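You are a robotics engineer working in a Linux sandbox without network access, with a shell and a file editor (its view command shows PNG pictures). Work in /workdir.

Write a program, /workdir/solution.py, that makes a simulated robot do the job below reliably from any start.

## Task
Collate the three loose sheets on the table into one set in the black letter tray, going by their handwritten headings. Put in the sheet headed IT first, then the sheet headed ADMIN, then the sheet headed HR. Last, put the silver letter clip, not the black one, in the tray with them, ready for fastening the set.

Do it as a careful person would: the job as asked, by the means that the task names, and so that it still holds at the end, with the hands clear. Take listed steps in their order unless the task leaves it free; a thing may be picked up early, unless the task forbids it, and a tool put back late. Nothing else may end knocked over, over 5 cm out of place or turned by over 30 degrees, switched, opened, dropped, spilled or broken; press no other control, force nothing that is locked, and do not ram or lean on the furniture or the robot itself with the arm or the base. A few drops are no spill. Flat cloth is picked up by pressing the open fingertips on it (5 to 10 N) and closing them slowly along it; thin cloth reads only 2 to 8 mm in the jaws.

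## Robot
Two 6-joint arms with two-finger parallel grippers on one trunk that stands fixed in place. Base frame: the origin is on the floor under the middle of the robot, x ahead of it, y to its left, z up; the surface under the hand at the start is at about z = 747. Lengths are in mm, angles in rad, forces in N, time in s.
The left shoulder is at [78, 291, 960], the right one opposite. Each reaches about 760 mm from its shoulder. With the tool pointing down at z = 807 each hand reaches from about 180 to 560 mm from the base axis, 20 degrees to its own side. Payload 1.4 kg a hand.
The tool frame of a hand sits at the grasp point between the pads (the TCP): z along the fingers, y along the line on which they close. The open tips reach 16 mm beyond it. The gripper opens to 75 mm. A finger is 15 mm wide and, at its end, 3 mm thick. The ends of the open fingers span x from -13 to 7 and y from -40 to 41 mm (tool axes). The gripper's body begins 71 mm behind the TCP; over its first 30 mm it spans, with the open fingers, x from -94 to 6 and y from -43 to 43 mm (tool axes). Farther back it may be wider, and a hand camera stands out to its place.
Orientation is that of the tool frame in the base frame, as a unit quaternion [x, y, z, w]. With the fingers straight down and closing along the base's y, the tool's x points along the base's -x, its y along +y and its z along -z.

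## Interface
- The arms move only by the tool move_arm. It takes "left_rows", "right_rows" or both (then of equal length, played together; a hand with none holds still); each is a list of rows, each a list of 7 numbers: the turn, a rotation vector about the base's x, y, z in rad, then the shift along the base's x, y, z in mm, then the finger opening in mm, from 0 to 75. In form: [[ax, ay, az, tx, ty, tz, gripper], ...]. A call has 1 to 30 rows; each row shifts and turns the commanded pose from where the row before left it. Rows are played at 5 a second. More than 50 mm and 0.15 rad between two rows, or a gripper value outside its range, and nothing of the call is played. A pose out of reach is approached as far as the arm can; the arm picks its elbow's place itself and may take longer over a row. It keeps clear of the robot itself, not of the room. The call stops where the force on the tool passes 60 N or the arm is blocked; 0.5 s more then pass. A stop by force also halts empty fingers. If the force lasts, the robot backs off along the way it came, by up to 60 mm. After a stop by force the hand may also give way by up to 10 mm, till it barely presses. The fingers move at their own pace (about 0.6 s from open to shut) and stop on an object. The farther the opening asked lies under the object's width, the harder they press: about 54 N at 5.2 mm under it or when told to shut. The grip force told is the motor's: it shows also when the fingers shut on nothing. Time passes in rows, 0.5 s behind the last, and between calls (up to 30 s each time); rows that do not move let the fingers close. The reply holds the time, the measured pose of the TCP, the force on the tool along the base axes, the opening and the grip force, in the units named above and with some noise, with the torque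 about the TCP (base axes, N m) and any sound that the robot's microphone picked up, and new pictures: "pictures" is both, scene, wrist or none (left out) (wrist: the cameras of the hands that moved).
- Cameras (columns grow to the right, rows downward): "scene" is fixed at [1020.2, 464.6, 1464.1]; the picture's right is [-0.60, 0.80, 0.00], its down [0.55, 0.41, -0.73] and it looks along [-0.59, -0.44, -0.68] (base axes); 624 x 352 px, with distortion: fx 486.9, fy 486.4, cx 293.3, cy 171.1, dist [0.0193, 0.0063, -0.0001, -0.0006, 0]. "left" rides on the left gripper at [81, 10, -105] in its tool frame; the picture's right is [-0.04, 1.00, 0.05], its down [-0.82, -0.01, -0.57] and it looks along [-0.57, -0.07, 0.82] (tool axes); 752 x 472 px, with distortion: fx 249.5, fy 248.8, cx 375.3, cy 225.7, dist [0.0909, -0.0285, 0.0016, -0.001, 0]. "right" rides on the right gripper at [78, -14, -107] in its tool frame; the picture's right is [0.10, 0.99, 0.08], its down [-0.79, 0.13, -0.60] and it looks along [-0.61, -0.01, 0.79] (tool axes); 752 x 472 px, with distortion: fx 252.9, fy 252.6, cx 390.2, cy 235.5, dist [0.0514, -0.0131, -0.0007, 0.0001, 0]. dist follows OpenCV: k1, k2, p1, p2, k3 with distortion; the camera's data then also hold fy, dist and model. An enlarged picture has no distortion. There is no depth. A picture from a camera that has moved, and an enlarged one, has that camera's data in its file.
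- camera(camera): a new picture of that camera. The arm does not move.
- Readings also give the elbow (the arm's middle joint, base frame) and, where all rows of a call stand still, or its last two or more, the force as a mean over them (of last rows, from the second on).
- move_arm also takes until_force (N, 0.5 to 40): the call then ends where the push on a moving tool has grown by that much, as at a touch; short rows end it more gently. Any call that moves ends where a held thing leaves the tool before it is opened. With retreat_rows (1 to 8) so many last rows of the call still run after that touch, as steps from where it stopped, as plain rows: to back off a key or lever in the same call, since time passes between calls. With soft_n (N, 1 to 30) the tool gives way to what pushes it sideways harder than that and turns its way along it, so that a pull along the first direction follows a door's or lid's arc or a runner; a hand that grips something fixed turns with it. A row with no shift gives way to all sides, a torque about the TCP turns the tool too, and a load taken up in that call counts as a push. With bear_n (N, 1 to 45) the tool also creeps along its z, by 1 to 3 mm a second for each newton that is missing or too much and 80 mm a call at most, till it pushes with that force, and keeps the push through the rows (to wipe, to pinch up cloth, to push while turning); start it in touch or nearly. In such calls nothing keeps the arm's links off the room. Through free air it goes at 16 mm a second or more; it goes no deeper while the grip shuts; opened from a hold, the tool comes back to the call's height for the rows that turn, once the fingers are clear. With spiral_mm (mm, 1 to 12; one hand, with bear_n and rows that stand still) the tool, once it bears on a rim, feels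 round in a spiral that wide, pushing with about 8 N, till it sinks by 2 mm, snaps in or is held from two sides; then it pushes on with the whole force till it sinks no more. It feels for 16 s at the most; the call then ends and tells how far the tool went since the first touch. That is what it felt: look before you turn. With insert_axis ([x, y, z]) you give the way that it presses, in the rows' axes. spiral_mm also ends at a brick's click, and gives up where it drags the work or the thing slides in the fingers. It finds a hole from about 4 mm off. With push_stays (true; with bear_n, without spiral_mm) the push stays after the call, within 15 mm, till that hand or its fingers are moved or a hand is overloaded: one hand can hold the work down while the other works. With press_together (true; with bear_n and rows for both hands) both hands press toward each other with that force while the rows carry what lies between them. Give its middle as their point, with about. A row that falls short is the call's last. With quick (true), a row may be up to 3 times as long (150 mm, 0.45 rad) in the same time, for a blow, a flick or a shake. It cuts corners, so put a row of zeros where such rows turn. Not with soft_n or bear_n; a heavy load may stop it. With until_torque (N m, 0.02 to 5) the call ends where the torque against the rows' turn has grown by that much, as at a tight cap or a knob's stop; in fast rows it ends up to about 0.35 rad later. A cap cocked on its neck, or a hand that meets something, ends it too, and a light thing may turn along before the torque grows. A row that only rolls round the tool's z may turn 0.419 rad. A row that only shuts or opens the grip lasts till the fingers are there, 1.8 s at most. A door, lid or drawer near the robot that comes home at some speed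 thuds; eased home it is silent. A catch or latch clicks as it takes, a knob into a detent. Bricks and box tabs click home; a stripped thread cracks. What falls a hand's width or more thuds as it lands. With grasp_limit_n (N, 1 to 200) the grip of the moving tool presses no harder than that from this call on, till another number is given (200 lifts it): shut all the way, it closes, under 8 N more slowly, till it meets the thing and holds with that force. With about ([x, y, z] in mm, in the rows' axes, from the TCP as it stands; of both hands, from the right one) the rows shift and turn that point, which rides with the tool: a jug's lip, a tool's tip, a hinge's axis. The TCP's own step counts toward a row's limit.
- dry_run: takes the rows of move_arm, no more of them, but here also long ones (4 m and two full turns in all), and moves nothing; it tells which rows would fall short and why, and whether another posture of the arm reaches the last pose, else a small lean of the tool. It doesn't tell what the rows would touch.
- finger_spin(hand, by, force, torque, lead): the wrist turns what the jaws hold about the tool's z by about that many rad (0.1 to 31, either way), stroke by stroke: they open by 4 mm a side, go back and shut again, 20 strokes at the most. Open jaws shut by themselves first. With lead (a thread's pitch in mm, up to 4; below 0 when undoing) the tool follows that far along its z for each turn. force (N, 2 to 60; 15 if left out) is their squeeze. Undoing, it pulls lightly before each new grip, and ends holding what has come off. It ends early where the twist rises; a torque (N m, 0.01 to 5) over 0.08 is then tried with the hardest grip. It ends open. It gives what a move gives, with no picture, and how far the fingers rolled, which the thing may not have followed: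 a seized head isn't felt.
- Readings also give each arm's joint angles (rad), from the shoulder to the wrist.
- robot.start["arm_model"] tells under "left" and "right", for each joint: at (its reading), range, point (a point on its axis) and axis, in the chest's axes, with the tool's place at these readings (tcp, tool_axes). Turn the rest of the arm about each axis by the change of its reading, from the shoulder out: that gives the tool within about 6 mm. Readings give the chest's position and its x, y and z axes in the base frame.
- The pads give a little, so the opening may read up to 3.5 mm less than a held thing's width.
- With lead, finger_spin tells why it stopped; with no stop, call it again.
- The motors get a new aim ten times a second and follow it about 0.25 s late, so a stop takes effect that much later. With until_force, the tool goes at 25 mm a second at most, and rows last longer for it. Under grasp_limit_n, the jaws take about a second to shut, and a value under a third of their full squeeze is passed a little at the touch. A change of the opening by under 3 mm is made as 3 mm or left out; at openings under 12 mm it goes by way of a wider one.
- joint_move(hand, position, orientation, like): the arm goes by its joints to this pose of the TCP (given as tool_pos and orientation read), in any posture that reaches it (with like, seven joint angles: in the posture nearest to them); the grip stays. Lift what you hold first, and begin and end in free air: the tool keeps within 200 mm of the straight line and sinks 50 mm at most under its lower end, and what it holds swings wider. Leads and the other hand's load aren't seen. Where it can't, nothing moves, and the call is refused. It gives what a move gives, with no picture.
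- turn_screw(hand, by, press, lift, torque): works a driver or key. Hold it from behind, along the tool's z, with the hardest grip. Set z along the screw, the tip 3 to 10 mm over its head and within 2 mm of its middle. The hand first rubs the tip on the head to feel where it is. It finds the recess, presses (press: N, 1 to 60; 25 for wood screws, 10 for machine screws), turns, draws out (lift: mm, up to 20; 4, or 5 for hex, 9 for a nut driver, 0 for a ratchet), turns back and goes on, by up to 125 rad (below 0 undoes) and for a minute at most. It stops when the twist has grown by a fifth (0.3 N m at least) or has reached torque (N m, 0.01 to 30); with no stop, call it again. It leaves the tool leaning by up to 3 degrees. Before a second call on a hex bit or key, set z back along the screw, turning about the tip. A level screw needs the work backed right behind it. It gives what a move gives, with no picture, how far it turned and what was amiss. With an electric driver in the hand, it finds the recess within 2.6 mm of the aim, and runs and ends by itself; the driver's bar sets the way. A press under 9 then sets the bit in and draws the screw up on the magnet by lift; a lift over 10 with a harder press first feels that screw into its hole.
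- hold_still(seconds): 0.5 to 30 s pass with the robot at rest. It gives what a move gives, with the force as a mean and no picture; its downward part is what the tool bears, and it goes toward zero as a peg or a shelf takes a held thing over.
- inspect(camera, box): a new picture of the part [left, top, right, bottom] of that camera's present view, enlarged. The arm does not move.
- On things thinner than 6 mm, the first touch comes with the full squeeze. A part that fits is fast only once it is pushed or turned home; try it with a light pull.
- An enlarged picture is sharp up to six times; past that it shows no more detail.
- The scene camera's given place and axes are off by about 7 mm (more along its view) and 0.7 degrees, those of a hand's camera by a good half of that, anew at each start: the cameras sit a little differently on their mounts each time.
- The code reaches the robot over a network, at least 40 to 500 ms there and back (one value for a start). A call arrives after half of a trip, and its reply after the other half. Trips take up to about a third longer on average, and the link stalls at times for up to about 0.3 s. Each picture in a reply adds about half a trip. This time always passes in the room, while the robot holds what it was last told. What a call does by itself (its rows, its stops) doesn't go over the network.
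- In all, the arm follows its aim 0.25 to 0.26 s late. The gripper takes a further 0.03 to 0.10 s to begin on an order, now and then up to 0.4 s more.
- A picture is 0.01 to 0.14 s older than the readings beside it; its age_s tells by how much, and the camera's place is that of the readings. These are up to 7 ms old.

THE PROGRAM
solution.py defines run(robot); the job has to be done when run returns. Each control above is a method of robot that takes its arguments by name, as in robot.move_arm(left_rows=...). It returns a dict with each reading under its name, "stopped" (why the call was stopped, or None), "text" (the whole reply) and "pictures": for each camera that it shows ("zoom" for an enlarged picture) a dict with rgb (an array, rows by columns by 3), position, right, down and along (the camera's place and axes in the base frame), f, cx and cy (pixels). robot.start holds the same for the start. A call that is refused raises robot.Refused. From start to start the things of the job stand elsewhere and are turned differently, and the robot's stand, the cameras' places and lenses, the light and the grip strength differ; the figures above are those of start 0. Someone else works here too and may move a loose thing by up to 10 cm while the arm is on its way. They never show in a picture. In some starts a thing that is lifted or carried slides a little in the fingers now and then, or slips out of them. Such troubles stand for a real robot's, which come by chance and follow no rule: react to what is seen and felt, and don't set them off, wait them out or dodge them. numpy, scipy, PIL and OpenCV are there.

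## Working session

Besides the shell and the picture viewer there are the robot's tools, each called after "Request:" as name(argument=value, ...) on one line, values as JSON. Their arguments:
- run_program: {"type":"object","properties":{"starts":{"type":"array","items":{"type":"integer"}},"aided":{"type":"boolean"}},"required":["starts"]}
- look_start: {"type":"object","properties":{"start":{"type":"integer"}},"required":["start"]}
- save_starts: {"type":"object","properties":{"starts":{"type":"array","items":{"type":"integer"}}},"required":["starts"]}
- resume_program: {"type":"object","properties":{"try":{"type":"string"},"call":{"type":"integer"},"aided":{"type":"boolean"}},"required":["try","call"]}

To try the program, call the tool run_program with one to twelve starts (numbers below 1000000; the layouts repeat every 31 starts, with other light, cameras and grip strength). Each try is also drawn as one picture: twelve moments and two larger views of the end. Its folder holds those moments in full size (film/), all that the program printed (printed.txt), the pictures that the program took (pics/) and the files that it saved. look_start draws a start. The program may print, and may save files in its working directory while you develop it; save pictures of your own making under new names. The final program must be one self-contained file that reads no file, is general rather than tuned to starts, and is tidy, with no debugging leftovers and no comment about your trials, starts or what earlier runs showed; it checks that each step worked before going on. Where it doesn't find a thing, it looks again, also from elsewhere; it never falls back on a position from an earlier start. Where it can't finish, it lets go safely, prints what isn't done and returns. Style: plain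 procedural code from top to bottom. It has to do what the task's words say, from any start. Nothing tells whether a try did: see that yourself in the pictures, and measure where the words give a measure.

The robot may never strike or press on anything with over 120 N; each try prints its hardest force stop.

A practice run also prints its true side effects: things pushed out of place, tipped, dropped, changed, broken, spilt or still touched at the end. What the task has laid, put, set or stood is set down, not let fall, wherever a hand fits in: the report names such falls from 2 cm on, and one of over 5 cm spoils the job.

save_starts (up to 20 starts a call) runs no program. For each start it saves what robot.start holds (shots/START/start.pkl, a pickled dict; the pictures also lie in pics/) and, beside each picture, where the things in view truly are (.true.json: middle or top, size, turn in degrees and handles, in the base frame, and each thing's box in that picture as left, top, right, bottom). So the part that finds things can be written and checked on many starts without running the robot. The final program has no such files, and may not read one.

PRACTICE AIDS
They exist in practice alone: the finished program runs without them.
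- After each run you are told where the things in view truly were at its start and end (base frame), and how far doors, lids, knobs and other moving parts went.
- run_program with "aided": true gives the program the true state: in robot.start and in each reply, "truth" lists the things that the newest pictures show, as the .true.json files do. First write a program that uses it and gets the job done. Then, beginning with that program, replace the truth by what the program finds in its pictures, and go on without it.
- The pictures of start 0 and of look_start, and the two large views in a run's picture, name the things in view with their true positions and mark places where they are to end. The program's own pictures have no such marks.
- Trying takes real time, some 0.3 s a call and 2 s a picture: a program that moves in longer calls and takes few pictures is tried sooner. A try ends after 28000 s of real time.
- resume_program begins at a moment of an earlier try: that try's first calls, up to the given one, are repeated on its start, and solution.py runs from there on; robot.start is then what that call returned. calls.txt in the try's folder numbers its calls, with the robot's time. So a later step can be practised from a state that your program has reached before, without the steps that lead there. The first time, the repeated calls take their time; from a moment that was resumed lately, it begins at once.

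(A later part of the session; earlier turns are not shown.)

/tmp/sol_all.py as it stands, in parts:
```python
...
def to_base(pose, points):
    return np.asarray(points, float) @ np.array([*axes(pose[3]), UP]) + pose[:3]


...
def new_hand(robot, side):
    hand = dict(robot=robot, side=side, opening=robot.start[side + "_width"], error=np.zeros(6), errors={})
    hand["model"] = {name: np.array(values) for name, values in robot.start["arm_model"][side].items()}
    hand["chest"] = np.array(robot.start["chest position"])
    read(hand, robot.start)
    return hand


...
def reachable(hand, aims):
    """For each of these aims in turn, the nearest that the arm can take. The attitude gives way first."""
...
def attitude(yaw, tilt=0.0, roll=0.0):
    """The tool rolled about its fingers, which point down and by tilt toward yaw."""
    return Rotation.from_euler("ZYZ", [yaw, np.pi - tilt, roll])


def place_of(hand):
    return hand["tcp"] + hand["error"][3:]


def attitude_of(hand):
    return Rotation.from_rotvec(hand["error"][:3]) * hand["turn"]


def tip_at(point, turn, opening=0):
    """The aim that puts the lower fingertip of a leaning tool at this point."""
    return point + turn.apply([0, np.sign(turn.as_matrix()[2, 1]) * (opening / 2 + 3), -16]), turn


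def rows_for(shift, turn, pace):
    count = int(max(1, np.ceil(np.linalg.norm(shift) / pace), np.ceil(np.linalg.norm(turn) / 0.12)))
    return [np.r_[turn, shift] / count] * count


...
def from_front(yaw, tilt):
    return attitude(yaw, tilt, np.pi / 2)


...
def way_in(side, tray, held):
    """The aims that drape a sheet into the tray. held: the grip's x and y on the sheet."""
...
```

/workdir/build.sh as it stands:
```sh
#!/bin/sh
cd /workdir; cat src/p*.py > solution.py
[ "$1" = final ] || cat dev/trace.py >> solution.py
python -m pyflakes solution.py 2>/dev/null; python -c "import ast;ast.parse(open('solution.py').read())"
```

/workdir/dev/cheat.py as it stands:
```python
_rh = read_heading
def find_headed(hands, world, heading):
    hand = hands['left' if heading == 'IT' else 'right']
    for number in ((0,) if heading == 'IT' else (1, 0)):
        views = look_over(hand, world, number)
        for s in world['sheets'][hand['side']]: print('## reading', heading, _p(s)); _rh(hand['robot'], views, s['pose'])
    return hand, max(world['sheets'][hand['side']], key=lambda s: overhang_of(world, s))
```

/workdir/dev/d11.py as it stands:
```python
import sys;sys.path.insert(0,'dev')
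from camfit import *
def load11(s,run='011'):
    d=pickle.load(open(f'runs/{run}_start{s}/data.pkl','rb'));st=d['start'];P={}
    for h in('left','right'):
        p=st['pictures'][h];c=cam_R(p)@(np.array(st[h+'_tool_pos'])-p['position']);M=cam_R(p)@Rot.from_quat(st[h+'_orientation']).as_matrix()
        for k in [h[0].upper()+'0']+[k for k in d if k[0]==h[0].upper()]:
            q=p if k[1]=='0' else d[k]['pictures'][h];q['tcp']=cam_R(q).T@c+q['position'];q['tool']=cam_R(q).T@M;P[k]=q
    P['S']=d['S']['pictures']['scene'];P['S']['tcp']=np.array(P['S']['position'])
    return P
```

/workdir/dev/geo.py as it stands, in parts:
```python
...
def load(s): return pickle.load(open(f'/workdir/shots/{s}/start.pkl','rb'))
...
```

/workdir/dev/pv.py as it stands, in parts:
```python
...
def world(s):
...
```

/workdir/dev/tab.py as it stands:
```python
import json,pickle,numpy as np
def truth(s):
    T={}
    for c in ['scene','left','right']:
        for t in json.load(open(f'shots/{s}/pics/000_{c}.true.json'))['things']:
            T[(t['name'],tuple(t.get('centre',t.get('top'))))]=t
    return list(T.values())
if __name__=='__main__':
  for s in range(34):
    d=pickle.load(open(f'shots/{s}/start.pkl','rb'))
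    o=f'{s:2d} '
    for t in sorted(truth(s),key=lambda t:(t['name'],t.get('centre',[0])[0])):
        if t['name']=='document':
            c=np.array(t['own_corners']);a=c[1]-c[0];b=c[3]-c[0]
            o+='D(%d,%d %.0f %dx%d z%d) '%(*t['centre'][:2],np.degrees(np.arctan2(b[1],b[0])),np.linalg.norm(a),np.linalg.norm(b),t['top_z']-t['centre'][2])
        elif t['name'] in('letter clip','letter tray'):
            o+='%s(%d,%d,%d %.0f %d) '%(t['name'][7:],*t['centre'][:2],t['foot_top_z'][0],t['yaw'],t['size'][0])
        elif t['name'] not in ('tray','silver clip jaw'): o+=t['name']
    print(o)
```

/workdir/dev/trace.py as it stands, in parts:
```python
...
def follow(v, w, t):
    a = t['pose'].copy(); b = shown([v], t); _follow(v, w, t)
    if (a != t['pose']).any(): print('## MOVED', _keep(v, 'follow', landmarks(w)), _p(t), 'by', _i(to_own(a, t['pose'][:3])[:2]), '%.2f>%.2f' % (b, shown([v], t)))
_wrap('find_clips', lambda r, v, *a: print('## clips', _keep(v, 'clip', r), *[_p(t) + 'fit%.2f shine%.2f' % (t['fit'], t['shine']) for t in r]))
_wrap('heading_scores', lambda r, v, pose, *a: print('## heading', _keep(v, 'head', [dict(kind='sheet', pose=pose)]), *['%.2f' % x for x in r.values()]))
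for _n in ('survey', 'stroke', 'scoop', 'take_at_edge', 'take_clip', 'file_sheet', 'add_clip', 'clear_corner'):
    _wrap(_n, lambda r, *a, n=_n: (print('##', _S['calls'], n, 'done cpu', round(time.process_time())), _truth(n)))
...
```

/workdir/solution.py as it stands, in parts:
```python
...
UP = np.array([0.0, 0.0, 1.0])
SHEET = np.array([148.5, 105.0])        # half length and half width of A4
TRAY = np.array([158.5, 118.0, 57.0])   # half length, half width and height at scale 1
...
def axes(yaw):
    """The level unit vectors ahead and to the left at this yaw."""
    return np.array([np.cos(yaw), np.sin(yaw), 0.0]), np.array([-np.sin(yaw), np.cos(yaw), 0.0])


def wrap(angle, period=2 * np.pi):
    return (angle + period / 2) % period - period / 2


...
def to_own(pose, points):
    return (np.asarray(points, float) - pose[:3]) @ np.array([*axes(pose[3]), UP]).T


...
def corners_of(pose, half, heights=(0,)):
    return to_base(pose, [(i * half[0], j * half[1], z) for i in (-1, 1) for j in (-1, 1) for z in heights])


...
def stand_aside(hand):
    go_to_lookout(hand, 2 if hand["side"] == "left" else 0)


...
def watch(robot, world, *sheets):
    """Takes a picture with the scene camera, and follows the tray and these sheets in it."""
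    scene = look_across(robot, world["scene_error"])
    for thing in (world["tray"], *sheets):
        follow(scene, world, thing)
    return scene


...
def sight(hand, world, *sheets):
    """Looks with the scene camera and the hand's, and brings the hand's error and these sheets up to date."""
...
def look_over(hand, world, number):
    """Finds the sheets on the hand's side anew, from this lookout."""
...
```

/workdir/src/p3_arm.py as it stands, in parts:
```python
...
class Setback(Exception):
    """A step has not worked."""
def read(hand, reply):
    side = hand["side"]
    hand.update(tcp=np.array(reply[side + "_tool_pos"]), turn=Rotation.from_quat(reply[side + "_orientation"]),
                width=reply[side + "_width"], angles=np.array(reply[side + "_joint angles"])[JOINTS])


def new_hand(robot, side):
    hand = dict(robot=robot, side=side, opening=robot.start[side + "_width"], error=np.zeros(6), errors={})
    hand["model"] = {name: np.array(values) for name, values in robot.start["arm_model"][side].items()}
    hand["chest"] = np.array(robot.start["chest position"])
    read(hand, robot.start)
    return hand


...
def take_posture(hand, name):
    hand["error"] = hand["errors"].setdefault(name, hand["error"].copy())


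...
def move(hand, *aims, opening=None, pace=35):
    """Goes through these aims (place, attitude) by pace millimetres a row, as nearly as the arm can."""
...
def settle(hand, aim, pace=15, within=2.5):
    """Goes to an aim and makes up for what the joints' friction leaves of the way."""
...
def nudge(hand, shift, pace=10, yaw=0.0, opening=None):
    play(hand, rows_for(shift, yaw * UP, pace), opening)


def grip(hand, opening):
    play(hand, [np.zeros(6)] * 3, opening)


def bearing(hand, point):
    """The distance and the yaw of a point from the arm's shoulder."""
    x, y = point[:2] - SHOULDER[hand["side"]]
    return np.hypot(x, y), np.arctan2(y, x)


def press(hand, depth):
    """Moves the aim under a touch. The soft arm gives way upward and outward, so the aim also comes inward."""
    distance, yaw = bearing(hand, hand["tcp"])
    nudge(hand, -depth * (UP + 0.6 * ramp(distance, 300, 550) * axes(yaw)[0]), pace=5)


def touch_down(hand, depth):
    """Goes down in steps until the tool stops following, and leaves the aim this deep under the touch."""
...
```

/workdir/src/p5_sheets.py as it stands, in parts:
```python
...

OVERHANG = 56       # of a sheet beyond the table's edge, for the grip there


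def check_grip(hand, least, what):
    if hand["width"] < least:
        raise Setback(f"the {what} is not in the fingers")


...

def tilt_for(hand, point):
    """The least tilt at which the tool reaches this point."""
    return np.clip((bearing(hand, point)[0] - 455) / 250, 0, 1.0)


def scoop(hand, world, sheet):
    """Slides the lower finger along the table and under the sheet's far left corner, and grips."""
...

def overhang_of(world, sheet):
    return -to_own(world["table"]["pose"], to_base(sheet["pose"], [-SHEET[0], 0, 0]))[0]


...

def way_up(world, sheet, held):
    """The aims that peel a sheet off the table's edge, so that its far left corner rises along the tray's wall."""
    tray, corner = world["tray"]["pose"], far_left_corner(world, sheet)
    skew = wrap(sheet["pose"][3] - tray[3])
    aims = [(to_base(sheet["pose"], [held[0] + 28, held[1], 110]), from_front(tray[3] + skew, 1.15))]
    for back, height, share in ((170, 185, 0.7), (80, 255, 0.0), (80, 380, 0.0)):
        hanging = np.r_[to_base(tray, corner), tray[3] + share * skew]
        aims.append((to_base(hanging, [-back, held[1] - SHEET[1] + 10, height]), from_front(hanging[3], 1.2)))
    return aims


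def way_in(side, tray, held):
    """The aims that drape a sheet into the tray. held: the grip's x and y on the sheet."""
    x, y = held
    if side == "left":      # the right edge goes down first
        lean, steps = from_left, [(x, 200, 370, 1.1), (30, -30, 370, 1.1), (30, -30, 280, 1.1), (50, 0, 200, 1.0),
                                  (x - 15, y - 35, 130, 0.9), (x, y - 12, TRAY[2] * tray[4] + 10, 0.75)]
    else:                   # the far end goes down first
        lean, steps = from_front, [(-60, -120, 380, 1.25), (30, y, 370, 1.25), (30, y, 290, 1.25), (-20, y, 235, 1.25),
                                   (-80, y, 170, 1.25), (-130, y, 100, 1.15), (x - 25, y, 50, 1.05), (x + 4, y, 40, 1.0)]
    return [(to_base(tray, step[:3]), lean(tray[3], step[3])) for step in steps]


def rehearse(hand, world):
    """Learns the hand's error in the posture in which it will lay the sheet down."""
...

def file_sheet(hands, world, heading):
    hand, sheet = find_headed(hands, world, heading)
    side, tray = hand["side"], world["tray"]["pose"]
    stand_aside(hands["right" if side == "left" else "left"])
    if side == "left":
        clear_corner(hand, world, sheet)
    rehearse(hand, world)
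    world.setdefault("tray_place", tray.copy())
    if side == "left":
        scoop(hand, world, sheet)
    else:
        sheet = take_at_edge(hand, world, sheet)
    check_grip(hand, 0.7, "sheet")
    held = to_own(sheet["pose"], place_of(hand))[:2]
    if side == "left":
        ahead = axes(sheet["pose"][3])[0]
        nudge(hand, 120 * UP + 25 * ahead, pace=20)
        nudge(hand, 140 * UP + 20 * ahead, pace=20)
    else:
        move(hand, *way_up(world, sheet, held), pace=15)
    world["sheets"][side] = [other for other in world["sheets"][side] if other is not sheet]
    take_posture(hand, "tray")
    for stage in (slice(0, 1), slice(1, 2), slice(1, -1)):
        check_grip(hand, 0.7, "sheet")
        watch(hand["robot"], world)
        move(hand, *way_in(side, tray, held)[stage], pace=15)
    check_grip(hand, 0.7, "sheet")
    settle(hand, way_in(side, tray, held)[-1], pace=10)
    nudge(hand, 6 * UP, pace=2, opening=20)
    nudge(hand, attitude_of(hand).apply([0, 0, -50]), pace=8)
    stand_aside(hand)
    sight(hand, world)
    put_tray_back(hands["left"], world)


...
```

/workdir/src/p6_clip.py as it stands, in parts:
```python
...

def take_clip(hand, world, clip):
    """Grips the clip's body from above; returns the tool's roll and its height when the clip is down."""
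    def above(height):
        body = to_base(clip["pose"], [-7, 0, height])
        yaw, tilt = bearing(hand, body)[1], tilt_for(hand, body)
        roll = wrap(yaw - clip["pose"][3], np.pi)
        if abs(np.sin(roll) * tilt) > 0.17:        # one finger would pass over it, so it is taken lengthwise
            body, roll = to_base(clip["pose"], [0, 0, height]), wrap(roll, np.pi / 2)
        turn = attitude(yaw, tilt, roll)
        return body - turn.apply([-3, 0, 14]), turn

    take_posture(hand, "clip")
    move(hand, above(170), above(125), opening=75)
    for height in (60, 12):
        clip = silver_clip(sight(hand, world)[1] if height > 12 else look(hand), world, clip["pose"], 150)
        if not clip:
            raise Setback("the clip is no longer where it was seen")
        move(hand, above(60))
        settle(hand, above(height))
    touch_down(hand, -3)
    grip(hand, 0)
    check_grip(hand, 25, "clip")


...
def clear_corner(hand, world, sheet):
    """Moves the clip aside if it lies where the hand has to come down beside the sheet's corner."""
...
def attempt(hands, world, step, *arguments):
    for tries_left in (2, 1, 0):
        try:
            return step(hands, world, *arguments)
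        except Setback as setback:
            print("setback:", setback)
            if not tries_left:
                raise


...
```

```bash
cd /workdir && cat dev/exp1.py dev/pv.py dev/kin.py | head -120; ls shots | head -50; ls dev
```

```text
def run(robot):
    hands = {side: new_hand(robot, side) for side in ("left", "right")}
    L, R = hands["left"], hands["right"]
    L["other"], R["other"] = R, L
    world = survey(hands); tray = world["tray"]["pose"]; n, m = axes(tray[3])
    go_to_lookout(R, 1); view = sight(R, world)
    world["sheets"]["right"] = find_sheets(view, world, "right")
    sheet = max(world["sheets"]["right"], key=lambda s: overhang_of(world, s))
    P = to_base(tray, [120, 115 * tray[4], 46]); yaw = bearing(L, P)[1]; A = attitude(yaw, tilt_for(L, P), wrap(yaw - tray[3], np.pi))
    take_posture(L, "hold"); move(L, (P + 140 * UP, A), opening=50); sight(L, world); move(L, (P + 55 * UP, A)); settle(L, (P, A)); grip(L, 0)
    _truth("gripped")
    Q = to_base(sheet["pose"], [-118, 0, 0]); d, yaw = bearing(R, Q); B = attitude(yaw, max(.6, tilt_for(R, Q)))
    take_posture(R, "stroke"); move(R, tip_at(Q + 130 * UP, B))
    settle(R, tip_at(Q + 18 * UP, B), within=4); touch_down(R, 40)
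    _truth("pinned")
    for i in range(4):
        nudge(L, 10 * m + 6 * n, pace=5); _truth("tp")
    nudge(R, 25 * UP)
    nudge(R, -40 * n, pace=5); _truth("drag")
    nudge(R, 40 * UP)
    nudge(L, -40 * m - 24 * n, pace=10); _truth("back")
    touch_down(R, 20)
    for i in range(2):
        nudge(R, -40 * n, pace=5); _truth("drag")
    nudge(R, 140 * UP); grip(L, 40); nudge(L, 100 * UP); _truth("end")
import sys;sys.path[:0]=['/workdir/dev','/workdir/src']
import pickle,json,time
from tab import truth
from d11 import load11
from geo import bright
from mont import mont
import numpy as np,cv2
np.set_printoptions(precision=1,suppress=True,linewidth=200)
def world(s):
    T=truth(s%31);t=[t for t in T if t['name']=='letter tray'][0];z=t['foot_top_z'][0];ty=np.radians(t['yaw']+90)
    tray=dict(kind='tray',pose=np.array([*t['centre'][:2],z,ty,t['size'][0]/236]))
    S=[]
    for d in sorted([t for t in T if t['name']=='document'],key=lambda t:t['centre'][0]):
        c=np.array(d['own_corners']);b=c[3]-c[0]+c[2]-c[1];S.append(dict(kind='sheet',pose=np.array([*c.mean(0)[:2],z,np.arctan2(b[1],b[0]),1])))
    table=dict(kind='table',pose=np.array([t['centre'][0]-278.6*np.cos(ty),t['centre'][1]-278.6*np.sin(ty),z,ty,1]))
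    k=[t for t in T if t['name']=='letter clip' and t['centre'][0]<800][0]
    return tray,S,table,dict(kind='clip',pose=np.array([*k['centre'][:2],z,np.radians(k['yaw']),1]))
def draw(V,view,things):
    im=bright(view['picture'])
    for t in things:
        P,_,_,seen=V.outline(t['kind'],t['pose'][None],V.camera_of(view)[0],8);uv=V.project(view,P[0]);f=V.match_edges(view,t,3)[0]
        for i in np.flatnonzero(seen[0]):
            if abs(uv[i]).max()<2000: cv2.circle(im,tuple(np.int32(uv[i]*4)),5,(0,160,0) if i in f else (0,0,255),-1,cv2.LINE_AA,2)
    return im
def err(e): return '(%.1f %.1f %.1f|%d %d %d)'%(*np.degrees(e[:3]),*np.round(e[3:]))
import numpy as np,pickle
from scipy.spatial.transform import Rotation as Rot
from scipy.optimize import least_squares
M=pickle.load(open('/workdir/shots/0/start.pkl','rb'))['arm_model'];J=[0,1,3,4,5,6]
def fk(h,q):
    m=M[h];R=np.eye(3);t=np.zeros(3);pts=[]
    for i,a in zip(J,q):
        p=np.array(m['point'][i]);pts.append(R@p+t+[0,0,960])
        Q=Rot.from_rotvec(np.array(m['axis'][i])*(a-m['at'][i])).as_matrix()
        t=t+R@(p-Q@p);R=R@Q
    return R@m['tcp']+t+[0,0,960],R@np.array(m['tool_axes']).T,np.array(pts)
def ik(h,p,R):
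    m=M[h];lo,hi=np.array(m['range'])[J].T;best=None
    s=1 if h=='left' else -1
    for q7 in(0,1.5,-1.5):
        q0=np.clip([-s*np.arctan2(p[1]-300*s,p[0]-60),.7,1.6,.5,1.57,q7],lo+.01,hi-.01)
        def f(q):
            a,B,_=fk(h,q);return np.r_[a-p,200*Rot.from_matrix(B@R.as_matrix().T).as_rotvec()]
        r=least_squares(f,q0,bounds=(lo,hi))
        if best is None or r.cost<best.cost:best=r
        if r.cost<1e-3:break
    return best.x,np.sqrt(2*best.cost),np.minimum(best.x-lo,hi-best.x).min(),fk(h,best.x)[2]
0
1
10
11
12
13
14
15
16
17
18
19
2
20
21
22
23
24
25
26
27
28
29
3
30
31
32
33
34
35
36
37
38
39
4
5
6
7
8
9
camfit.py
cheat.py
d11.py
exp1.py
exp2.py
geo.py
kin.py
lg.sh
lib0.py
m2.py
mont.py
pv.py
sol.py
sv.py
t_head.py
t_survey.py
tab.py
trace.py
```

```bash
cd /workdir && cat dev/sol.py; ./build.sh final; cat > dev/t_reach.py <<'E'
import sys;sys.path.insert(0,'/workdir/dev')
from pv import *
import sol as V, types
def H(s,side): return V.new_hand(types.SimpleNamespace(start=pickle.load(open(f'/workdir/shots/{s}/start.pkl','rb'))),side)
def miss(h,*aims):
    way=[(V.place_of(h),V.attitude_of(h))]
    out=[];idx=[]
    for aim in aims:
        for row in V.rows_for(aim[0]-way[-1][0],(aim[1]*way[-1][1].inv()).as_rotvec(),60):
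            way.append((way[-1][0]+row[3:],V.Rotation.from_rotvec(row[:3])*way[-1][1]))
        idx.append(len(way)-1)
    r=V.reachable(h,way)
    return '%2d/%2d'%(max(np.linalg.norm(r[i][0]-way[i][0]) for i in idx),max(np.degrees((r[i][1]*way[i][1].inv()).magnitude()) for i in idx))
if __name__=='__main__':
  for s in range(31):
    tray,S,table,clip=world(s);t=tray['pose'];L,R=H(s,'left'),H(s,'right')
    o=[]
    for tilt in (0,.3):
        p=V.to_base(t,np.array([110,116,57])*t[4]);A=V.attitude(t[3],tilt)
        o.append(miss(L,(p+[0,0,130],A),(p-[0,0,14],A),(V.to_base(t,np.array([134,156,43])*t[4]),A)))
    for m,sk in ((-320,.37),(-335,.25),(-270,0)):
        sp=np.r_[V.to_base(t,[-335,m,0]),t[3]+sk,1]
        o.append(miss(R,*[V.tip_at(V.to_base(sp,[i,0,h]),V.from_front(sp[3],1.15),50) for i,h in ((-50,130),(-25,-23),(28,-23))]))
    o.append(miss(R,*V.way_in('right',t,(-130,0))[1:]));o.append(miss(L,*V.way_in('left',t,(100,85))[1:]))
    print(s,np.int32(t[:2]),round(np.degrees(t[3])),round(t[4],2),*o,sep=' | ')
E
OMP_NUM_THREADS=1 python dev/t_reach.py
```

```text
import glob
open('/tmp/sol_all.py','w').write(''.join(open(f).read() for f in sorted(glob.glob('/workdir/src/p*.py'))))
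exec(compile(open('/tmp/sol_all.py').read(),'/tmp/sol_all.py','exec'))
0 | [503  83] | 41 | 1.0 |  0/ 3 |  0/ 0 |  0/ 0 |  0/ 0 |  0/ 0 |  0/ 0 |  0/ 0
1 | [482  61] | 39 | 1.04 |  0/ 1 |  0/ 0 |  0/ 1 |  0/ 0 |  0/ 0 |  0/ 0 |  0/ 0
2 | [496  59] | 40 | 1.16 |  0/ 5 |  0/ 0 |  0/ 2 |  0/ 0 |  0/ 0 |  0/ 0 |  0/ 0
3 | [509  59] | 43 | 1.03 |  0/ 4 |  0/ 0 |  0/ 5 |  0/ 0 |  0/ 0 |  0/ 0 |  0/ 0
4 | [485 109] | 47 | 1.03 |  0/ 0 |  0/ 0 |  0/ 3 |  0/ 0 |  0/ 0 |  0/ 0 |  0/ 0
5 | [486  99] | 46 | 1.1 |  0/ 0 |  0/ 0 |  0/ 3 |  0/ 0 |  0/ 0 |  0/ 0 |  0/ 0
6 | [504 124] | 49 | 1.04 |  0/ 0 |  0/ 0 |  0/ 4 |  0/ 0 |  0/ 0 |  0/ 0 |  0/ 0
7 | [506 110] | 47 | 1.09 |  0/ 2 |  0/ 0 |  0/ 3 |  0/ 0 |  0/ 0 |  0/ 0 |  0/ 0
8 | [507  54] | 39 | 1.14 |  0/ 6 |  0/ 0 |  0/ 2 |  0/ 0 |  0/ 0 |  0/ 0 |  0/ 0
9 | [494 106] | 49 | 1.17 |  0/ 0 |  0/ 0 |  0/ 5 |  0/ 0 |  0/ 0 |  0/ 0 |  0/ 0
10 | [531   8] | 38 | 1.08 |  1/11 |  0/ 1 |  0/ 6 |  0/ 1 |  0/ 0 |  0/ 0 |  0/ 0
11 | [480 110] | 50 | 1.0 |  0/ 0 |  0/ 0 |  0/ 5 |  0/ 0 |  0/ 0 |  0/ 0 |  0/ 0
12 | [464  99] | 45 | 1.17 |  0/ 0 |  0/ 0 |  0/ 2 |  0/ 0 |  0/ 0 |  0/ 0 |  0/ 0
13 | [504 134] | 46 | 1.0 |  0/ 1 |  0/ 0 |  0/ 0 |  0/ 0 |  0/ 0 |  0/ 0 |  0/ 0
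14 | [501  84] | 42 | 1.15 |  0/ 4 |  0/ 0 |  0/ 1 |  0/ 0 |  0/ 0 |  0/ 0 |  0/ 0
15 | [509 122] | 49 | 1.13 |  0/ 0 |  0/ 0 |  0/ 3 |  0/ 0 |  0/ 0 |  0/ 0 |  0/ 0
16 | [491 141] | 52 | 1.05 |  0/ 0 |  0/ 0 |  0/ 5 |  0/ 0 |  0/ 0 |  0/ 0 |  0/ 0
17 | [506 125] | 50 | 1.0 |  0/ 0 |  0/ 0 |  0/ 5 |  0/ 0 |  0/ 0 |  0/ 0 |  0/ 0
18 | [512  80] | 46 | 1.03 |  0/ 1 |  0/ 0 |  0/ 5 |  0/ 0 |  0/ 0 |  0/ 0 |  0/ 0
19 | [524  28] | 40 | 1.13 |  0/ 8 |  0/ 0 |  0/ 6 |  0/ 1 |  0/ 0 |  0/ 0 |  0/ 0
20 | [470 118] | 48 | 1.11 |  0/ 0 |  0/ 0 |  0/ 2 |  0/ 0 |  0/ 0 |  0/ 0 |  0/ 0
21 | [482 164] | 49 | 1.14 |  0/ 0 |  0/ 0 |  0/ 0 |  0/ 0 |  0/ 0 |  0/ 0 |  0/ 0
22 | [515  84] | 49 | 1.16 |  0/ 3 |  0/ 0 |  0/ 9 |  0/ 4 |  0/ 0 |  0/ 0 |  0/ 0
23 | [507 113] | 49 | 1.08 |  0/ 0 |  0/ 0 |  0/ 4 |  0/ 0 |  0/ 0 |  0/ 0 |  0/ 0
24 | [454  86] | 45 | 1.03 |  0/ 0 |  0/ 0 |  0/ 3 |  0/ 0 |  0/ 0 |  0/ 0 |  0/ 0
25 | [516  66] | 39 | 1.16 |  0/ 6 |  0/ 0 |  0/ 0 |  0/ 0 |  0/ 0 |  0/ 0 |  0/ 0
26 | [487 135] | 49 | 1.06 |  0/ 0 |  0/ 0 |  0/ 2 |  0/ 0 |  0/ 0 |  0/ 0 |  0/ 0
27 | [484 138] | 52 | 1.1 |  0/ 0 |  0/ 0 |  0/ 5 |  0/ 0 |  0/ 0 |  0/ 0 |  0/ 0
28 | [485 125] | 47 | 1.09 |  0/ 0 |  0/ 0 |  0/ 0 |  0/ 0 |  0/ 0 |  0/ 0 |  0/ 0
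29 | [491  36] | 39 | 1.14 |  0/ 3 |  0/ 0 |  0/ 4 |  0/ 0 |  0/ 0 |  0/ 0 |  0/ 0
30 | [493 112] | 50 | 1.17 |  0/ 0 |  0/ 0 |  0/ 5 |  0/ 0 |  0/ 0 |  0/ 0 |  0/ 0
```

```bash
cd /workdir && cp -r src bak/src_020 && python - <<'E'
import re
p=open('src/p5_sheets.py').read()
a=p.index('def overhang_of'); 
head=p[:a]
new='''def overhang_of(world, pose):
    return -to_own(world["table"]["pose"], to_base(pose, [-SHEET[0], 0, 0]))[0]


def far_left_corner(world, sheet):
    """In the tray's axes."""
    return to_own(world["tray"]["pose"], to_base(sheet["pose"], [*SHEET, 0]))


def caught(world, sheet):
    """Whether the sheet's corner is wedged against the tray's wall."""
    return all(abs(far_left_corner(world, sheet)[:2]) < TRAY[:2] * world["tray"]["pose"][4] + [0, -1])


def at_wall(pose, height):
    """The aim for the left wall of a tray at this pose, this far over its rim."""
    return to_base(pose, np.multiply([105, TRAY[1] - 2, TRAY[2]], pose[4]) + height * UP), attitude(pose[3], 0.3)


def hold_tray(hand, world):
    tray = world["tray"]["pose"]
    take_posture(hand, "wall")
    move(hand, at_wall(tray, 130), opening=55)
    sight(hand, world)
    move(hand, at_wall(tray, 45))
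    settle(hand, at_wall(tray, -14))
    grip(hand, 0)
    check_grip(hand, 1.5, "tray's wall")
    hand.update(load="tray", source=tray.copy())


def move_tray(hand, world, pose):
    """Slides the tray that the hand holds to this pose."""
    tray = world["tray"]["pose"]
    turn = Rotation.from_rotvec((pose[3] - tray[3]) * UP) * attitude_of(hand)
    settle(hand, (to_base(pose, to_own(tray, place_of(hand))), turn), pace=8, within=4)
    tray[:] = pose


def put_tray_back(hand, world):
    watch(hand["robot"], world)
    move_tray(hand, world, hand["source"])
    grip(hand, 40)
    hand["load"] = None
    stand_aside(hand)


def pin(hand, world, sheet, depth):
    """Presses a fingertip on the sheet near its end, where no other lies under it; returns where."""
    pose = sheet["pose"]

    def over(height):
        overhang = overhang_of(world, pose)
        inset = 34 if overhang < -50 else max(overhang, OVERHANG) + 38
        points = [to_base(pose, [inset - SHEET[0], offset, height]) for offset in range(0, 70, 5)]
        point = next((point for point in points if bearing(hand, point)[0] < 680), points[-1])
        return point, from_front(bearing(hand, point)[1] + 0.3, max(tilt_for(hand, point), 0.75))

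    take_posture(hand, "stroke")
    move(hand, tip_at(*over(150)), tip_at(*over(100)), opening=0)
    sight(hand, world, sheet)
    settle(hand, tip_at(*over(16)), within=4)
    touch_down(hand, depth)
    return over(0)[0]


def unpin(hand, depth):
    press(hand, -depth)
    nudge(hand, 20 * UP, pace=5)


def find_again(hand, world, place):
    look_over(hand, world, 0)
    if not world["sheets"]["right"]:
        raise Setback("the sheet is lost from sight")
    return min(world["sheets"]["right"], key=lambda found: np.linalg.norm(found["pose"][:3] - place))


def free_corner(hands, world, sheet):
    """Holds the sheet down and draws the tray off its corner; returns the sheet as it lies then."""
    hold_tray(hands["left"], world)
    pin(hands["right"], world, sheet, 35)
    tray = world["tray"]["pose"]
    way = np.array([22, 40]) @ axes(tray[3])
    nudge(hands["left"], way, pace=5)
    tray[:3] += way
    unpin(hands["right"], 35)
    return find_again(hands["right"], world, sheet["pose"][:3])


def tow(hands, world, sheet):
    """Brings a sheet that stays caught to the table's edge by the tray; returns it as it lies then."""
    table, tray = world["table"]["pose"], world["tray"]["pose"]
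    ahead, left = axes(table[3])
    aim = tray + [0, 0, 0, wrap(table[3] - sheet["pose"][3]), 0]
    middle = to_own(tray, sheet["pose"][:3])
    aim[:3] -= (OVERHANG - overhang_of(world, np.r_[to_base(aim, middle), table[3]])) * ahead
    aim[:3] += max(0, BEAM_FRONT + 25 - corners_of(aim, TRAY * aim[4])[:, 0].min()) / left[0] * left
    move_tray(hands["left"], world, aim)
    return find_again(hands["right"], world, to_base(aim, middle))


def stroke(hands, world, sheet):
    """Draws the sheet toward the table's edge with a fingertip, turning it square; returns it as it lies then."""
    hand, table, tray, pose = hands["right"], world["table"]["pose"], world["tray"]["pose"], sheet["pose"]
    point = pin(hand, world, sheet, 16)
    home = hands["left"]["source"] if hands["left"]["load"] else tray
    lane = to_own(table, home[:3])[1] - TRAY[1] * tray[4] - 45 - SHEET[1]
    goal = np.r_[to_base(table, [SHEET[0] - OVERHANG, lane, 0]), table[3]]
    way, ahead = to_base(goal, to_own(pose, point)) - point, axes(table[3])[0]
    way += max(0, 28 - to_own(table, point + way)[0]) * ahead
    end = hand["tcp"] + way
    nudge(hand, way, yaw=wrap(table[3] - pose[3]))
    nudge(hand, (end - hand["tcp"]) @ ahead * ahead)
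    unpin(hand, 16)
    return find_again(hand, world, point + way - to_own(pose, point)[0] * ahead)


def take_at_edge(hands, world, sheet):
    """Draws the sheet part way over the table's edge, grips it there, and returns it as it lies then."""
    def before(inset, height):
        point = to_base(sheet["pose"], [inset - SHEET[0], 0, height])
        return tip_at(point, from_front(sheet["pose"][3], 1.15), 50)

    hand = hands["right"]
    for strokes in itertools.count():
        if -12 < overhang_of(world, sheet["pose"]) - OVERHANG < 25:
            break
        if strokes == 7:
            raise Setback("the sheet does not come to the table's edge")
        step = stroke if not caught(world, sheet) else tow if hands["left"]["load"] else free_corner
        sheet = step(hands, world, sheet)
    take_posture(hand, "edge")
    move(hand, before(-50, 130), before(-50, 90), opening=50)
    sight(hand, world, sheet)
    move(hand, before(-35, 40))
    settle(hand, before(-25, -23))
    settle(hand, before(min(28, overhang_of(world, sheet["pose"]) - 22), -23), pace=10)
    grip(hand, 0)
    return sheet


'''
mid=p[p.index('def way_up'):p.index('def file_sheet')]
tail='''def file_sheet(hands, world, heading):
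    hand, sheet = find_headed(hands, world, heading)
    side, tray = hand["side"], world["tray"]["pose"]
    stand_aside(hands["right" if side == "left" else "left"])
    if side == "left":
        clear_corner(hand, world, sheet)
    rehearse(hand, world)
    if side == "left":
        scoop(hand, world, sheet)
    else:
        sheet = take_at_edge(hands, world, sheet)
    check_grip(hand, 0.7, "sheet")
    held = to_own(sheet["pose"], place_of(hand))[:2]
    if side == "left":
        ahead = axes(sheet["pose"][3])[0]
        move(hand, *[(place_of(hand) + up * UP + out * ahead, attitude_of(hand)) for up, out in ((120, 25), (260, 45))], pace=20)
    else:
        move(hand, *way_up(world, sheet, held), pace=15)
    world["sheets"][side] = [other for other in world["sheets"][side] if other is not sheet]
    if hands["left"]["load"] == "tray":
        put_tray_back(hands["left"], world)
    take_posture(hand, "tray")
    check_grip(hand, 0.7, "sheet")
    watch(hand["robot"], world)
    move(hand, *way_in(side, tray, held)[:-1], pace=15)
    check_grip(hand, 0.7, "sheet")
    settle(hand, way_in(side, tray, held)[-1], pace=10)
    nudge(hand, 6 * UP, pace=2, opening=20)
    nudge(hand, attitude_of(hand).apply([0, 0, -50]), pace=8)
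    stand_aside(hand)
    sight(hand, world)
'''
head=head.replace('''OVERHANG = 56       # of a sheet beyond the table's edge, for the grip there
''','''OVERHANG = 56       # of a sheet beyond the table's edge, for the grip there
BEAM_FRONT = 180    # the x up to which that beam reaches
''')
mid=mid.replace('lean(tray[3], step[3])) for step','lean(tray[3] + 0.055 * (side == "left"), step[3])) for step')
open('src/p5_sheets.py','w').write(head+new+mid+tail)
p=open('src/p6_clip.py').read()
p=p[:p.index('def tilt_for')]+p[p.index('def take_clip'):]
p=p.replace('for tries_left in (2, 1, 0):','for tries_left in (0,):')
open('src/p6_clip.py','w').write(p)
p=open('src/p3_arm.py').read()
p=p.replace('error=np.zeros(6), errors={})','error=np.zeros(6), errors={}, load=None)')
open('src/p3_arm.py','w').write(p)
p=open('dev/cheat.py').read().replace('overhang_of(world, s)',"overhang_of(world, s['pose'])")
open('dev/cheat.py','w').write(p)
p=open('dev/trace.py').read()
p=p.replace("('survey', 'stroke',","('survey', 'free_corner', 'tow', 'put_tray_back', 'stroke',").replace("'add_clip', 'clear_corner')","'add_clip')")
p=p.replace("if (a != t['pose']).any():","if abs(a - t['pose']).max() > 5:")
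open('dev/trace.py','w').write(p)
E
./build.sh; cat dev/cheat.py >> solution.py
```

```text
(no output)
```

Request:
run_program(starts=[7,19,8,21], aided=true)

```text
start 7: the program ran to its end; ended at 464 s after 269 calls; force stops 0; side effects: none; picture: runs/021_start7/film.png
truly, at the start (base frame, mm): document middle [289.0, 273.0, 755.0], its own corners [[108.0, 287.0, 757.0], [216.0, 107.0, 757.0], [471.0, 259.0, 755.0], [363.0, 439.0, 761.0]], 100% lying open; tray top [506.0, 110.0, 759.0], turned -43.0 degrees; document middle [716.0, -60.0, 756.0], its own corners [[565.0, -161.0, 756.0], [761.0, -236.0, 755.0], [867.0, 41.0, 756.0], [671.0, 116.0, 761.0]], 100% lying open; document middle [772.0, -16.0, 755.0], its own corners [[608.0, -95.0, 755.0], [791.0, -197.0, 757.0], [936.0, 62.0, 758.0], [753.0, 164.0, 759.0]], 100% lying open; letter clip middle [499.0, 402.0, 763.0], turned 132.0 degrees; silver clip jaw middle [504.0, 407.0, 768.0], turned to -0.0 degrees (shut 0.0, open 30.0); letter tray middle [506.0, 110.0, 788.0], turned -43.0 degrees
truly, at the end (base frame, mm): document middle [489.0, 91.0, 759.0], its own corners [[308.0, 74.0, 760.0], [444.0, -85.0, 761.0], [670.0, 107.0, 759.0], [534.0, 267.0, 760.0]], 100% lying open; tray top [491.0, 108.0, 759.0], turned -47.0 degrees; document middle [488.0, 86.0, 761.0], its own corners [[309.0, 56.0, 760.0], [454.0, -91.0, 768.0], [667.0, 115.0, 759.0], [521.0, 263.0, 767.0]], 100% lying open; document middle [489.0, 104.0, 762.0], its own corners [[309.0, 77.0, 764.0], [454.0, -74.0, 771.0], [668.0, 131.0, 762.0], [523.0, 281.0, 772.0]], 100% lying open; letter clip middle [472.0, 103.0, 768.0], turned 93.0 degrees; silver clip jaw middle [479.0, 104.0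, 773.0], turned to -0.0 degrees (shut 0.0, open 30.0); letter tray middle [491.0, 108.0, 788.0], turned -47.0 degrees
truly, parts that move: silver clip jaw turns from 0 (shut) to 30 (open) degrees: -0 at the start, -0 to -0 on the way, -0 at the end; punch lever turns from 0 (shut) to 30 (open) degrees: -0 at the start, -0 to -0 on the way, -0 at the end; clear key slides from 0 (shut) to 2 (open) mm: -0 at the start, -0 to -0 on the way, -0 at the end; one key slides from 0 (shut) to 2 (open) mm: -0 at the start, -0 to -0 on the way, -0 at the end; zero key slides from 0 (shut) to 2 (open) mm: -0 at the start, -0 to -0 on the way, -0 at the end

start 19: the program ran to its end; ended at 405 s after 262 calls; force stops 0; side effects: letter clip jaw is still touched; picture: runs/021_start19/film.png
truly, at the start (base frame, mm): document middle [328.0, 214.0, 752.0], its own corners [[150.0, 250.0, 753.0], [235.0, 58.0, 754.0], [506.0, 178.0, 756.0], [421.0, 370.0, 758.0]], 100% lying open; tray top [524.0, 28.0, 756.0], turned -50.0 degrees; document middle [710.0, -160.0, 753.0], its own corners [[546.0, -237.0, 753.0], [728.0, -341.0, 752.0], [875.0, -82.0, 752.0], [693.0, 18.0, 767.0]], 100% lying open; document middle [774.0, -128.0, 752.0], its own corners [[602.0, -187.0, 752.0], [772.0, -309.0, 754.0], [946.0, -68.0, 755.0], [775.0, 54.0, 755.0]], 100% lying open; letter clip middle [637.0, 373.0, 759.0], turned 162.0 degrees; letter tray middle [524.0, 28.0, 786.0], turned -50.0 degrees
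truly, at the end (base frame, mm): document middle [524.0, 36.0, 756.0], its own corners [[344.0, 59.0, 757.0], [441.0, -126.0, 758.0], [704.0, 12.0, 756.0], [606.0, 197.0, 764.0]], 100% lying open; tray top [511.0, 27.0, 756.0], turned -56.0 degrees; document middle [500.0, 17.0, 757.0], its own corners [[318.0, 18.0, 756.0], [438.0, -153.0, 759.0], [682.0, 16.0, 756.0], [560.0, 180.0, 775.0]], 100% lying open; document middle [508.0, 29.0, 759.0], its own corners [[326.0, 30.0, 759.0], [446.0, -142.0, 763.0], [689.0, 28.0, 759.0], [568.0, 195.0, 784.0]], 100% lying open; letter clip middle [722.0, 398.0, 777.0], turned 176.0 degrees; silver clip jaw middle [722.0, 406.0, 774.0], turned to -0.0 degrees (shut 0.0, open 30.0); letter tray middle [511.0, 27.0, 786.0], turned -56.0 degrees; marker middle [993.0, 78.0, 759.0], turned 48.0 degrees; marker middle [1038.0, 123.0, 759.0], turned 37.0 degrees; marker middle [1021.0, 95.0, 759.0], turned 44.0 degrees
truly, parts that move: silver clip jaw turns from 0 (shut) to 30 (open) degrees: -0 at the start, -0 to -0 on the way, -0 at the end; punch lever turns from 0 (shut) to 30 (open) degrees: -0 at the start, -0 to -0 on the way, -0 at the end; clear key slides from 0 (shut) to 2 (open) mm: -0 at the start, -0 to -0 on the way, -0 at the end; one key slides from 0 (shut) to 2 (open) mm: -0 at the start, -0 to -0 on the way, -0 at the end; zero key slides from 0 (shut) to 2 (open) mm: -0 at the start, -0 to -0 on the way, -0 at the end
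 f(*a, **k); after(r, *a); return r
  File "solution.py", line 1005, in take_clip
    check_grip(hand, 25, "clip")
    ~~~~~~~~~~^^^^^^^^^^^^^^^^^^
  File "solution.py", line 725, in check_grip
    raise Setback(f"the {what} is not in the fingers")
<run_path>.Setback: the clip is not in the fingers

start 8: the program ran to its end; ended at 213 s after 115 calls; force stops 0; side effects: in tray was pushed out of place; in tray is still touched; picture: runs/021_start8/film.png
truly, at the start (base frame, mm): document middle [315.0, 246.0, 755.0], its own corners [[138.0, 286.0, 756.0], [218.0, 92.0, 756.0], [492.0, 206.0, 759.0], [412.0, 399.0, 760.0]], 100% lying open; tray top [507.0, 54.0, 758.0], turned -51.0 degrees; document middle [689.0, -140.0, 755.0], its own corners [[523.0, -215.0, 755.0], [704.0, -321.0, 754.0], [854.0, -65.0, 755.0], [674.0, 39.0, 768.0]], 100% lying open; document middle [752.0, -109.0, 754.0], its own corners [[578.0, -163.0, 754.0], [745.0, -290.0, 756.0], [925.0, -55.0, 757.0], [759.0, 73.0, 758.0]], 100% lying open; letter clip middle [523.0, 433.0, 762.0], turned 131.0 degrees; letter tray middle [507.0, 54.0, 788.0], turned -51.0 degrees; silver clip jaw middle [529.0, 437.0, 767.0], turned to -0.0 degrees (shut 0.0, open 30.0)
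truly, at the end (base frame, mm): document middle [476.0, 48.0, 759.0], its own corners [[417.0, 220.0, 760.0], [294.0, 50.0, 761.0], [535.0, -124.0, 758.0], [658.0, 47.0, 764.0]], 100% lying open; document middle [499.0, -232.0, 771.0], its own corners [[340.0, -294.0, 750.0], [517.0, -406.0, 754.0], [612.0, -212.0, 872.0], [457.0, -81.0, 818.0]], 81% lying open; document middle [752.0, -110.0, 754.0], its own corners [[578.0, -164.0, 755.0], [745.0, -292.0, 756.0], [925.0, -56.0, 757.0], [759.0, 71.0, 758.0]], 100% lying open; letter clip middle [523.0, 433.0, 762.0], turned 131.0 degrees; letter tray middle [475.0, 69.0, 788.0], turned -128.0 degrees; marker middle [976.0, 90.0, 761.0], turned 46.0 degrees; marker middle [1005.0, 106.0, 761.0], turned 42.0 degrees; silver clip jaw middle [529.0, 437.0, 767.0], turned to -0.0 degrees (shut 0.0, open 30.0); marker cap middle [1010.0, 56.0, 761.0], turned 46.0 degrees; marker middle [1023.0, 134.0, 761.0], turned 35.0 degrees; marker cap middle [1037.0, 70.0, 761.0], turned 42.0 degrees; marker cap middle [1050.0, 94.0, 761.0], turned 35.0 degrees
truly, parts that move: silver clip jaw turns from 0 (shut) to 30 (open) degrees: -0 at the start, -0 to -0 on the way, -0 at the end; punch lever turns from 0 (shut) to 30 (open) degrees: -0 at the start, -0 to -0 on the way, -0 at the end
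, pace=8, within=4)
    ~~~~~~^^^^^^^^^^^^^^^^^^^^^^^^^^^^^^^^^^^^^^^^^^^^^^^^^^^^^^^^^^^^^^^^^^^^^^^^^^^^^
  File "solution.py", line 524, in settle
    raise Setback(f"the {hand['side']} hand does not get to where it is needed")
<run_path>.Setback: the left hand does not get to where it is needed

start 21: the program ran to its end; ended at 473 s after 339 calls; force stops 0; side effects: none; picture: runs/021_start21/film.png
truly, at the start (base frame, mm): document middle [258.0, 316.0, 758.0], its own corners [[76.0, 323.0, 759.0], [191.0, 147.0, 760.0], [440.0, 310.0, 762.0], [325.0, 485.0, 763.0]], 100% lying open; tray top [482.0, 164.0, 761.0], turned -41.0 degrees; document middle [699.0, 9.0, 758.0], its own corners [[551.0, -97.0, 759.0], [749.0, -166.0, 757.0], [847.0, 115.0, 758.0], [650.0, 181.0, 774.0]], 100% lying open; document middle [753.0, 50.0, 758.0], its own corners [[593.0, -36.0, 758.0], [781.0, -130.0, 759.0], [913.0, 136.0, 761.0], [726.0, 229.0, 761.0]], 100% lying open; letter clip middle [367.0, 502.0, 765.0], turned 56.0 degrees; letter tray middle [482.0, 164.0, 791.0], turned -41.0 degrees; silver clip jaw middle [373.0, 498.0, 770.0], turned to -0.0 degrees (shut 0.0, open 30.0)
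truly, at the end (base frame, mm): document middle [500.0, 192.0, 762.0], its own corners [[324.0, 146.0, 762.0], [485.0, 11.0, 762.0], [676.0, 238.0, 762.0], [515.0, 373.0, 770.0]], 100% lying open; tray top [475.0, 179.0, 762.0], turned -40.0 degrees; document middle [466.0, 157.0, 762.0], its own corners [[290.0, 111.0, 763.0], [451.0, -24.0, 762.0], [642.0, 204.0, 762.0], [481.0, 338.0, 767.0]], 100% lying open; document middle [480.0, 183.0, 763.0], its own corners [[307.0, 127.0, 763.0], [475.0, 1.0, 764.0], [653.0, 239.0, 764.0], [485.0, 364.0, 773.0]], 100% lying open; letter clip middle [451.0, 174.0, 770.0], turned 6.0 degrees; silver clip jaw middle [452.0, 167.0, 775.0], turned to -0.0 degrees (shut 0.0, open 30.0); letter tray middle [475.0, 179.0, 791.0], turned -40.0 degrees
truly, parts that move: silver clip jaw turns from 0 (shut) to 30 (open) degrees: -0 at the start, -0 to 0.3 on the way, -0 at the end; punch lever turns from 0 (shut) to 30 (open) degrees: -0 at the start, -0 to -0 on the way, -0 at the end; black clip jaw turns from 0 (shut) to 30 (open) degrees: -0 at the start, -0 to -0 on the way, -0 at the end; ink pad lid turns from 0 (shut) to 180 (open) degrees: -0 at the start, -0 to -0 on the way, -0 at the end; clear key slides from 0 (shut) to 2 (open) mm: -0 at the start, -0 to -0 on the way, -0 at the end
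```

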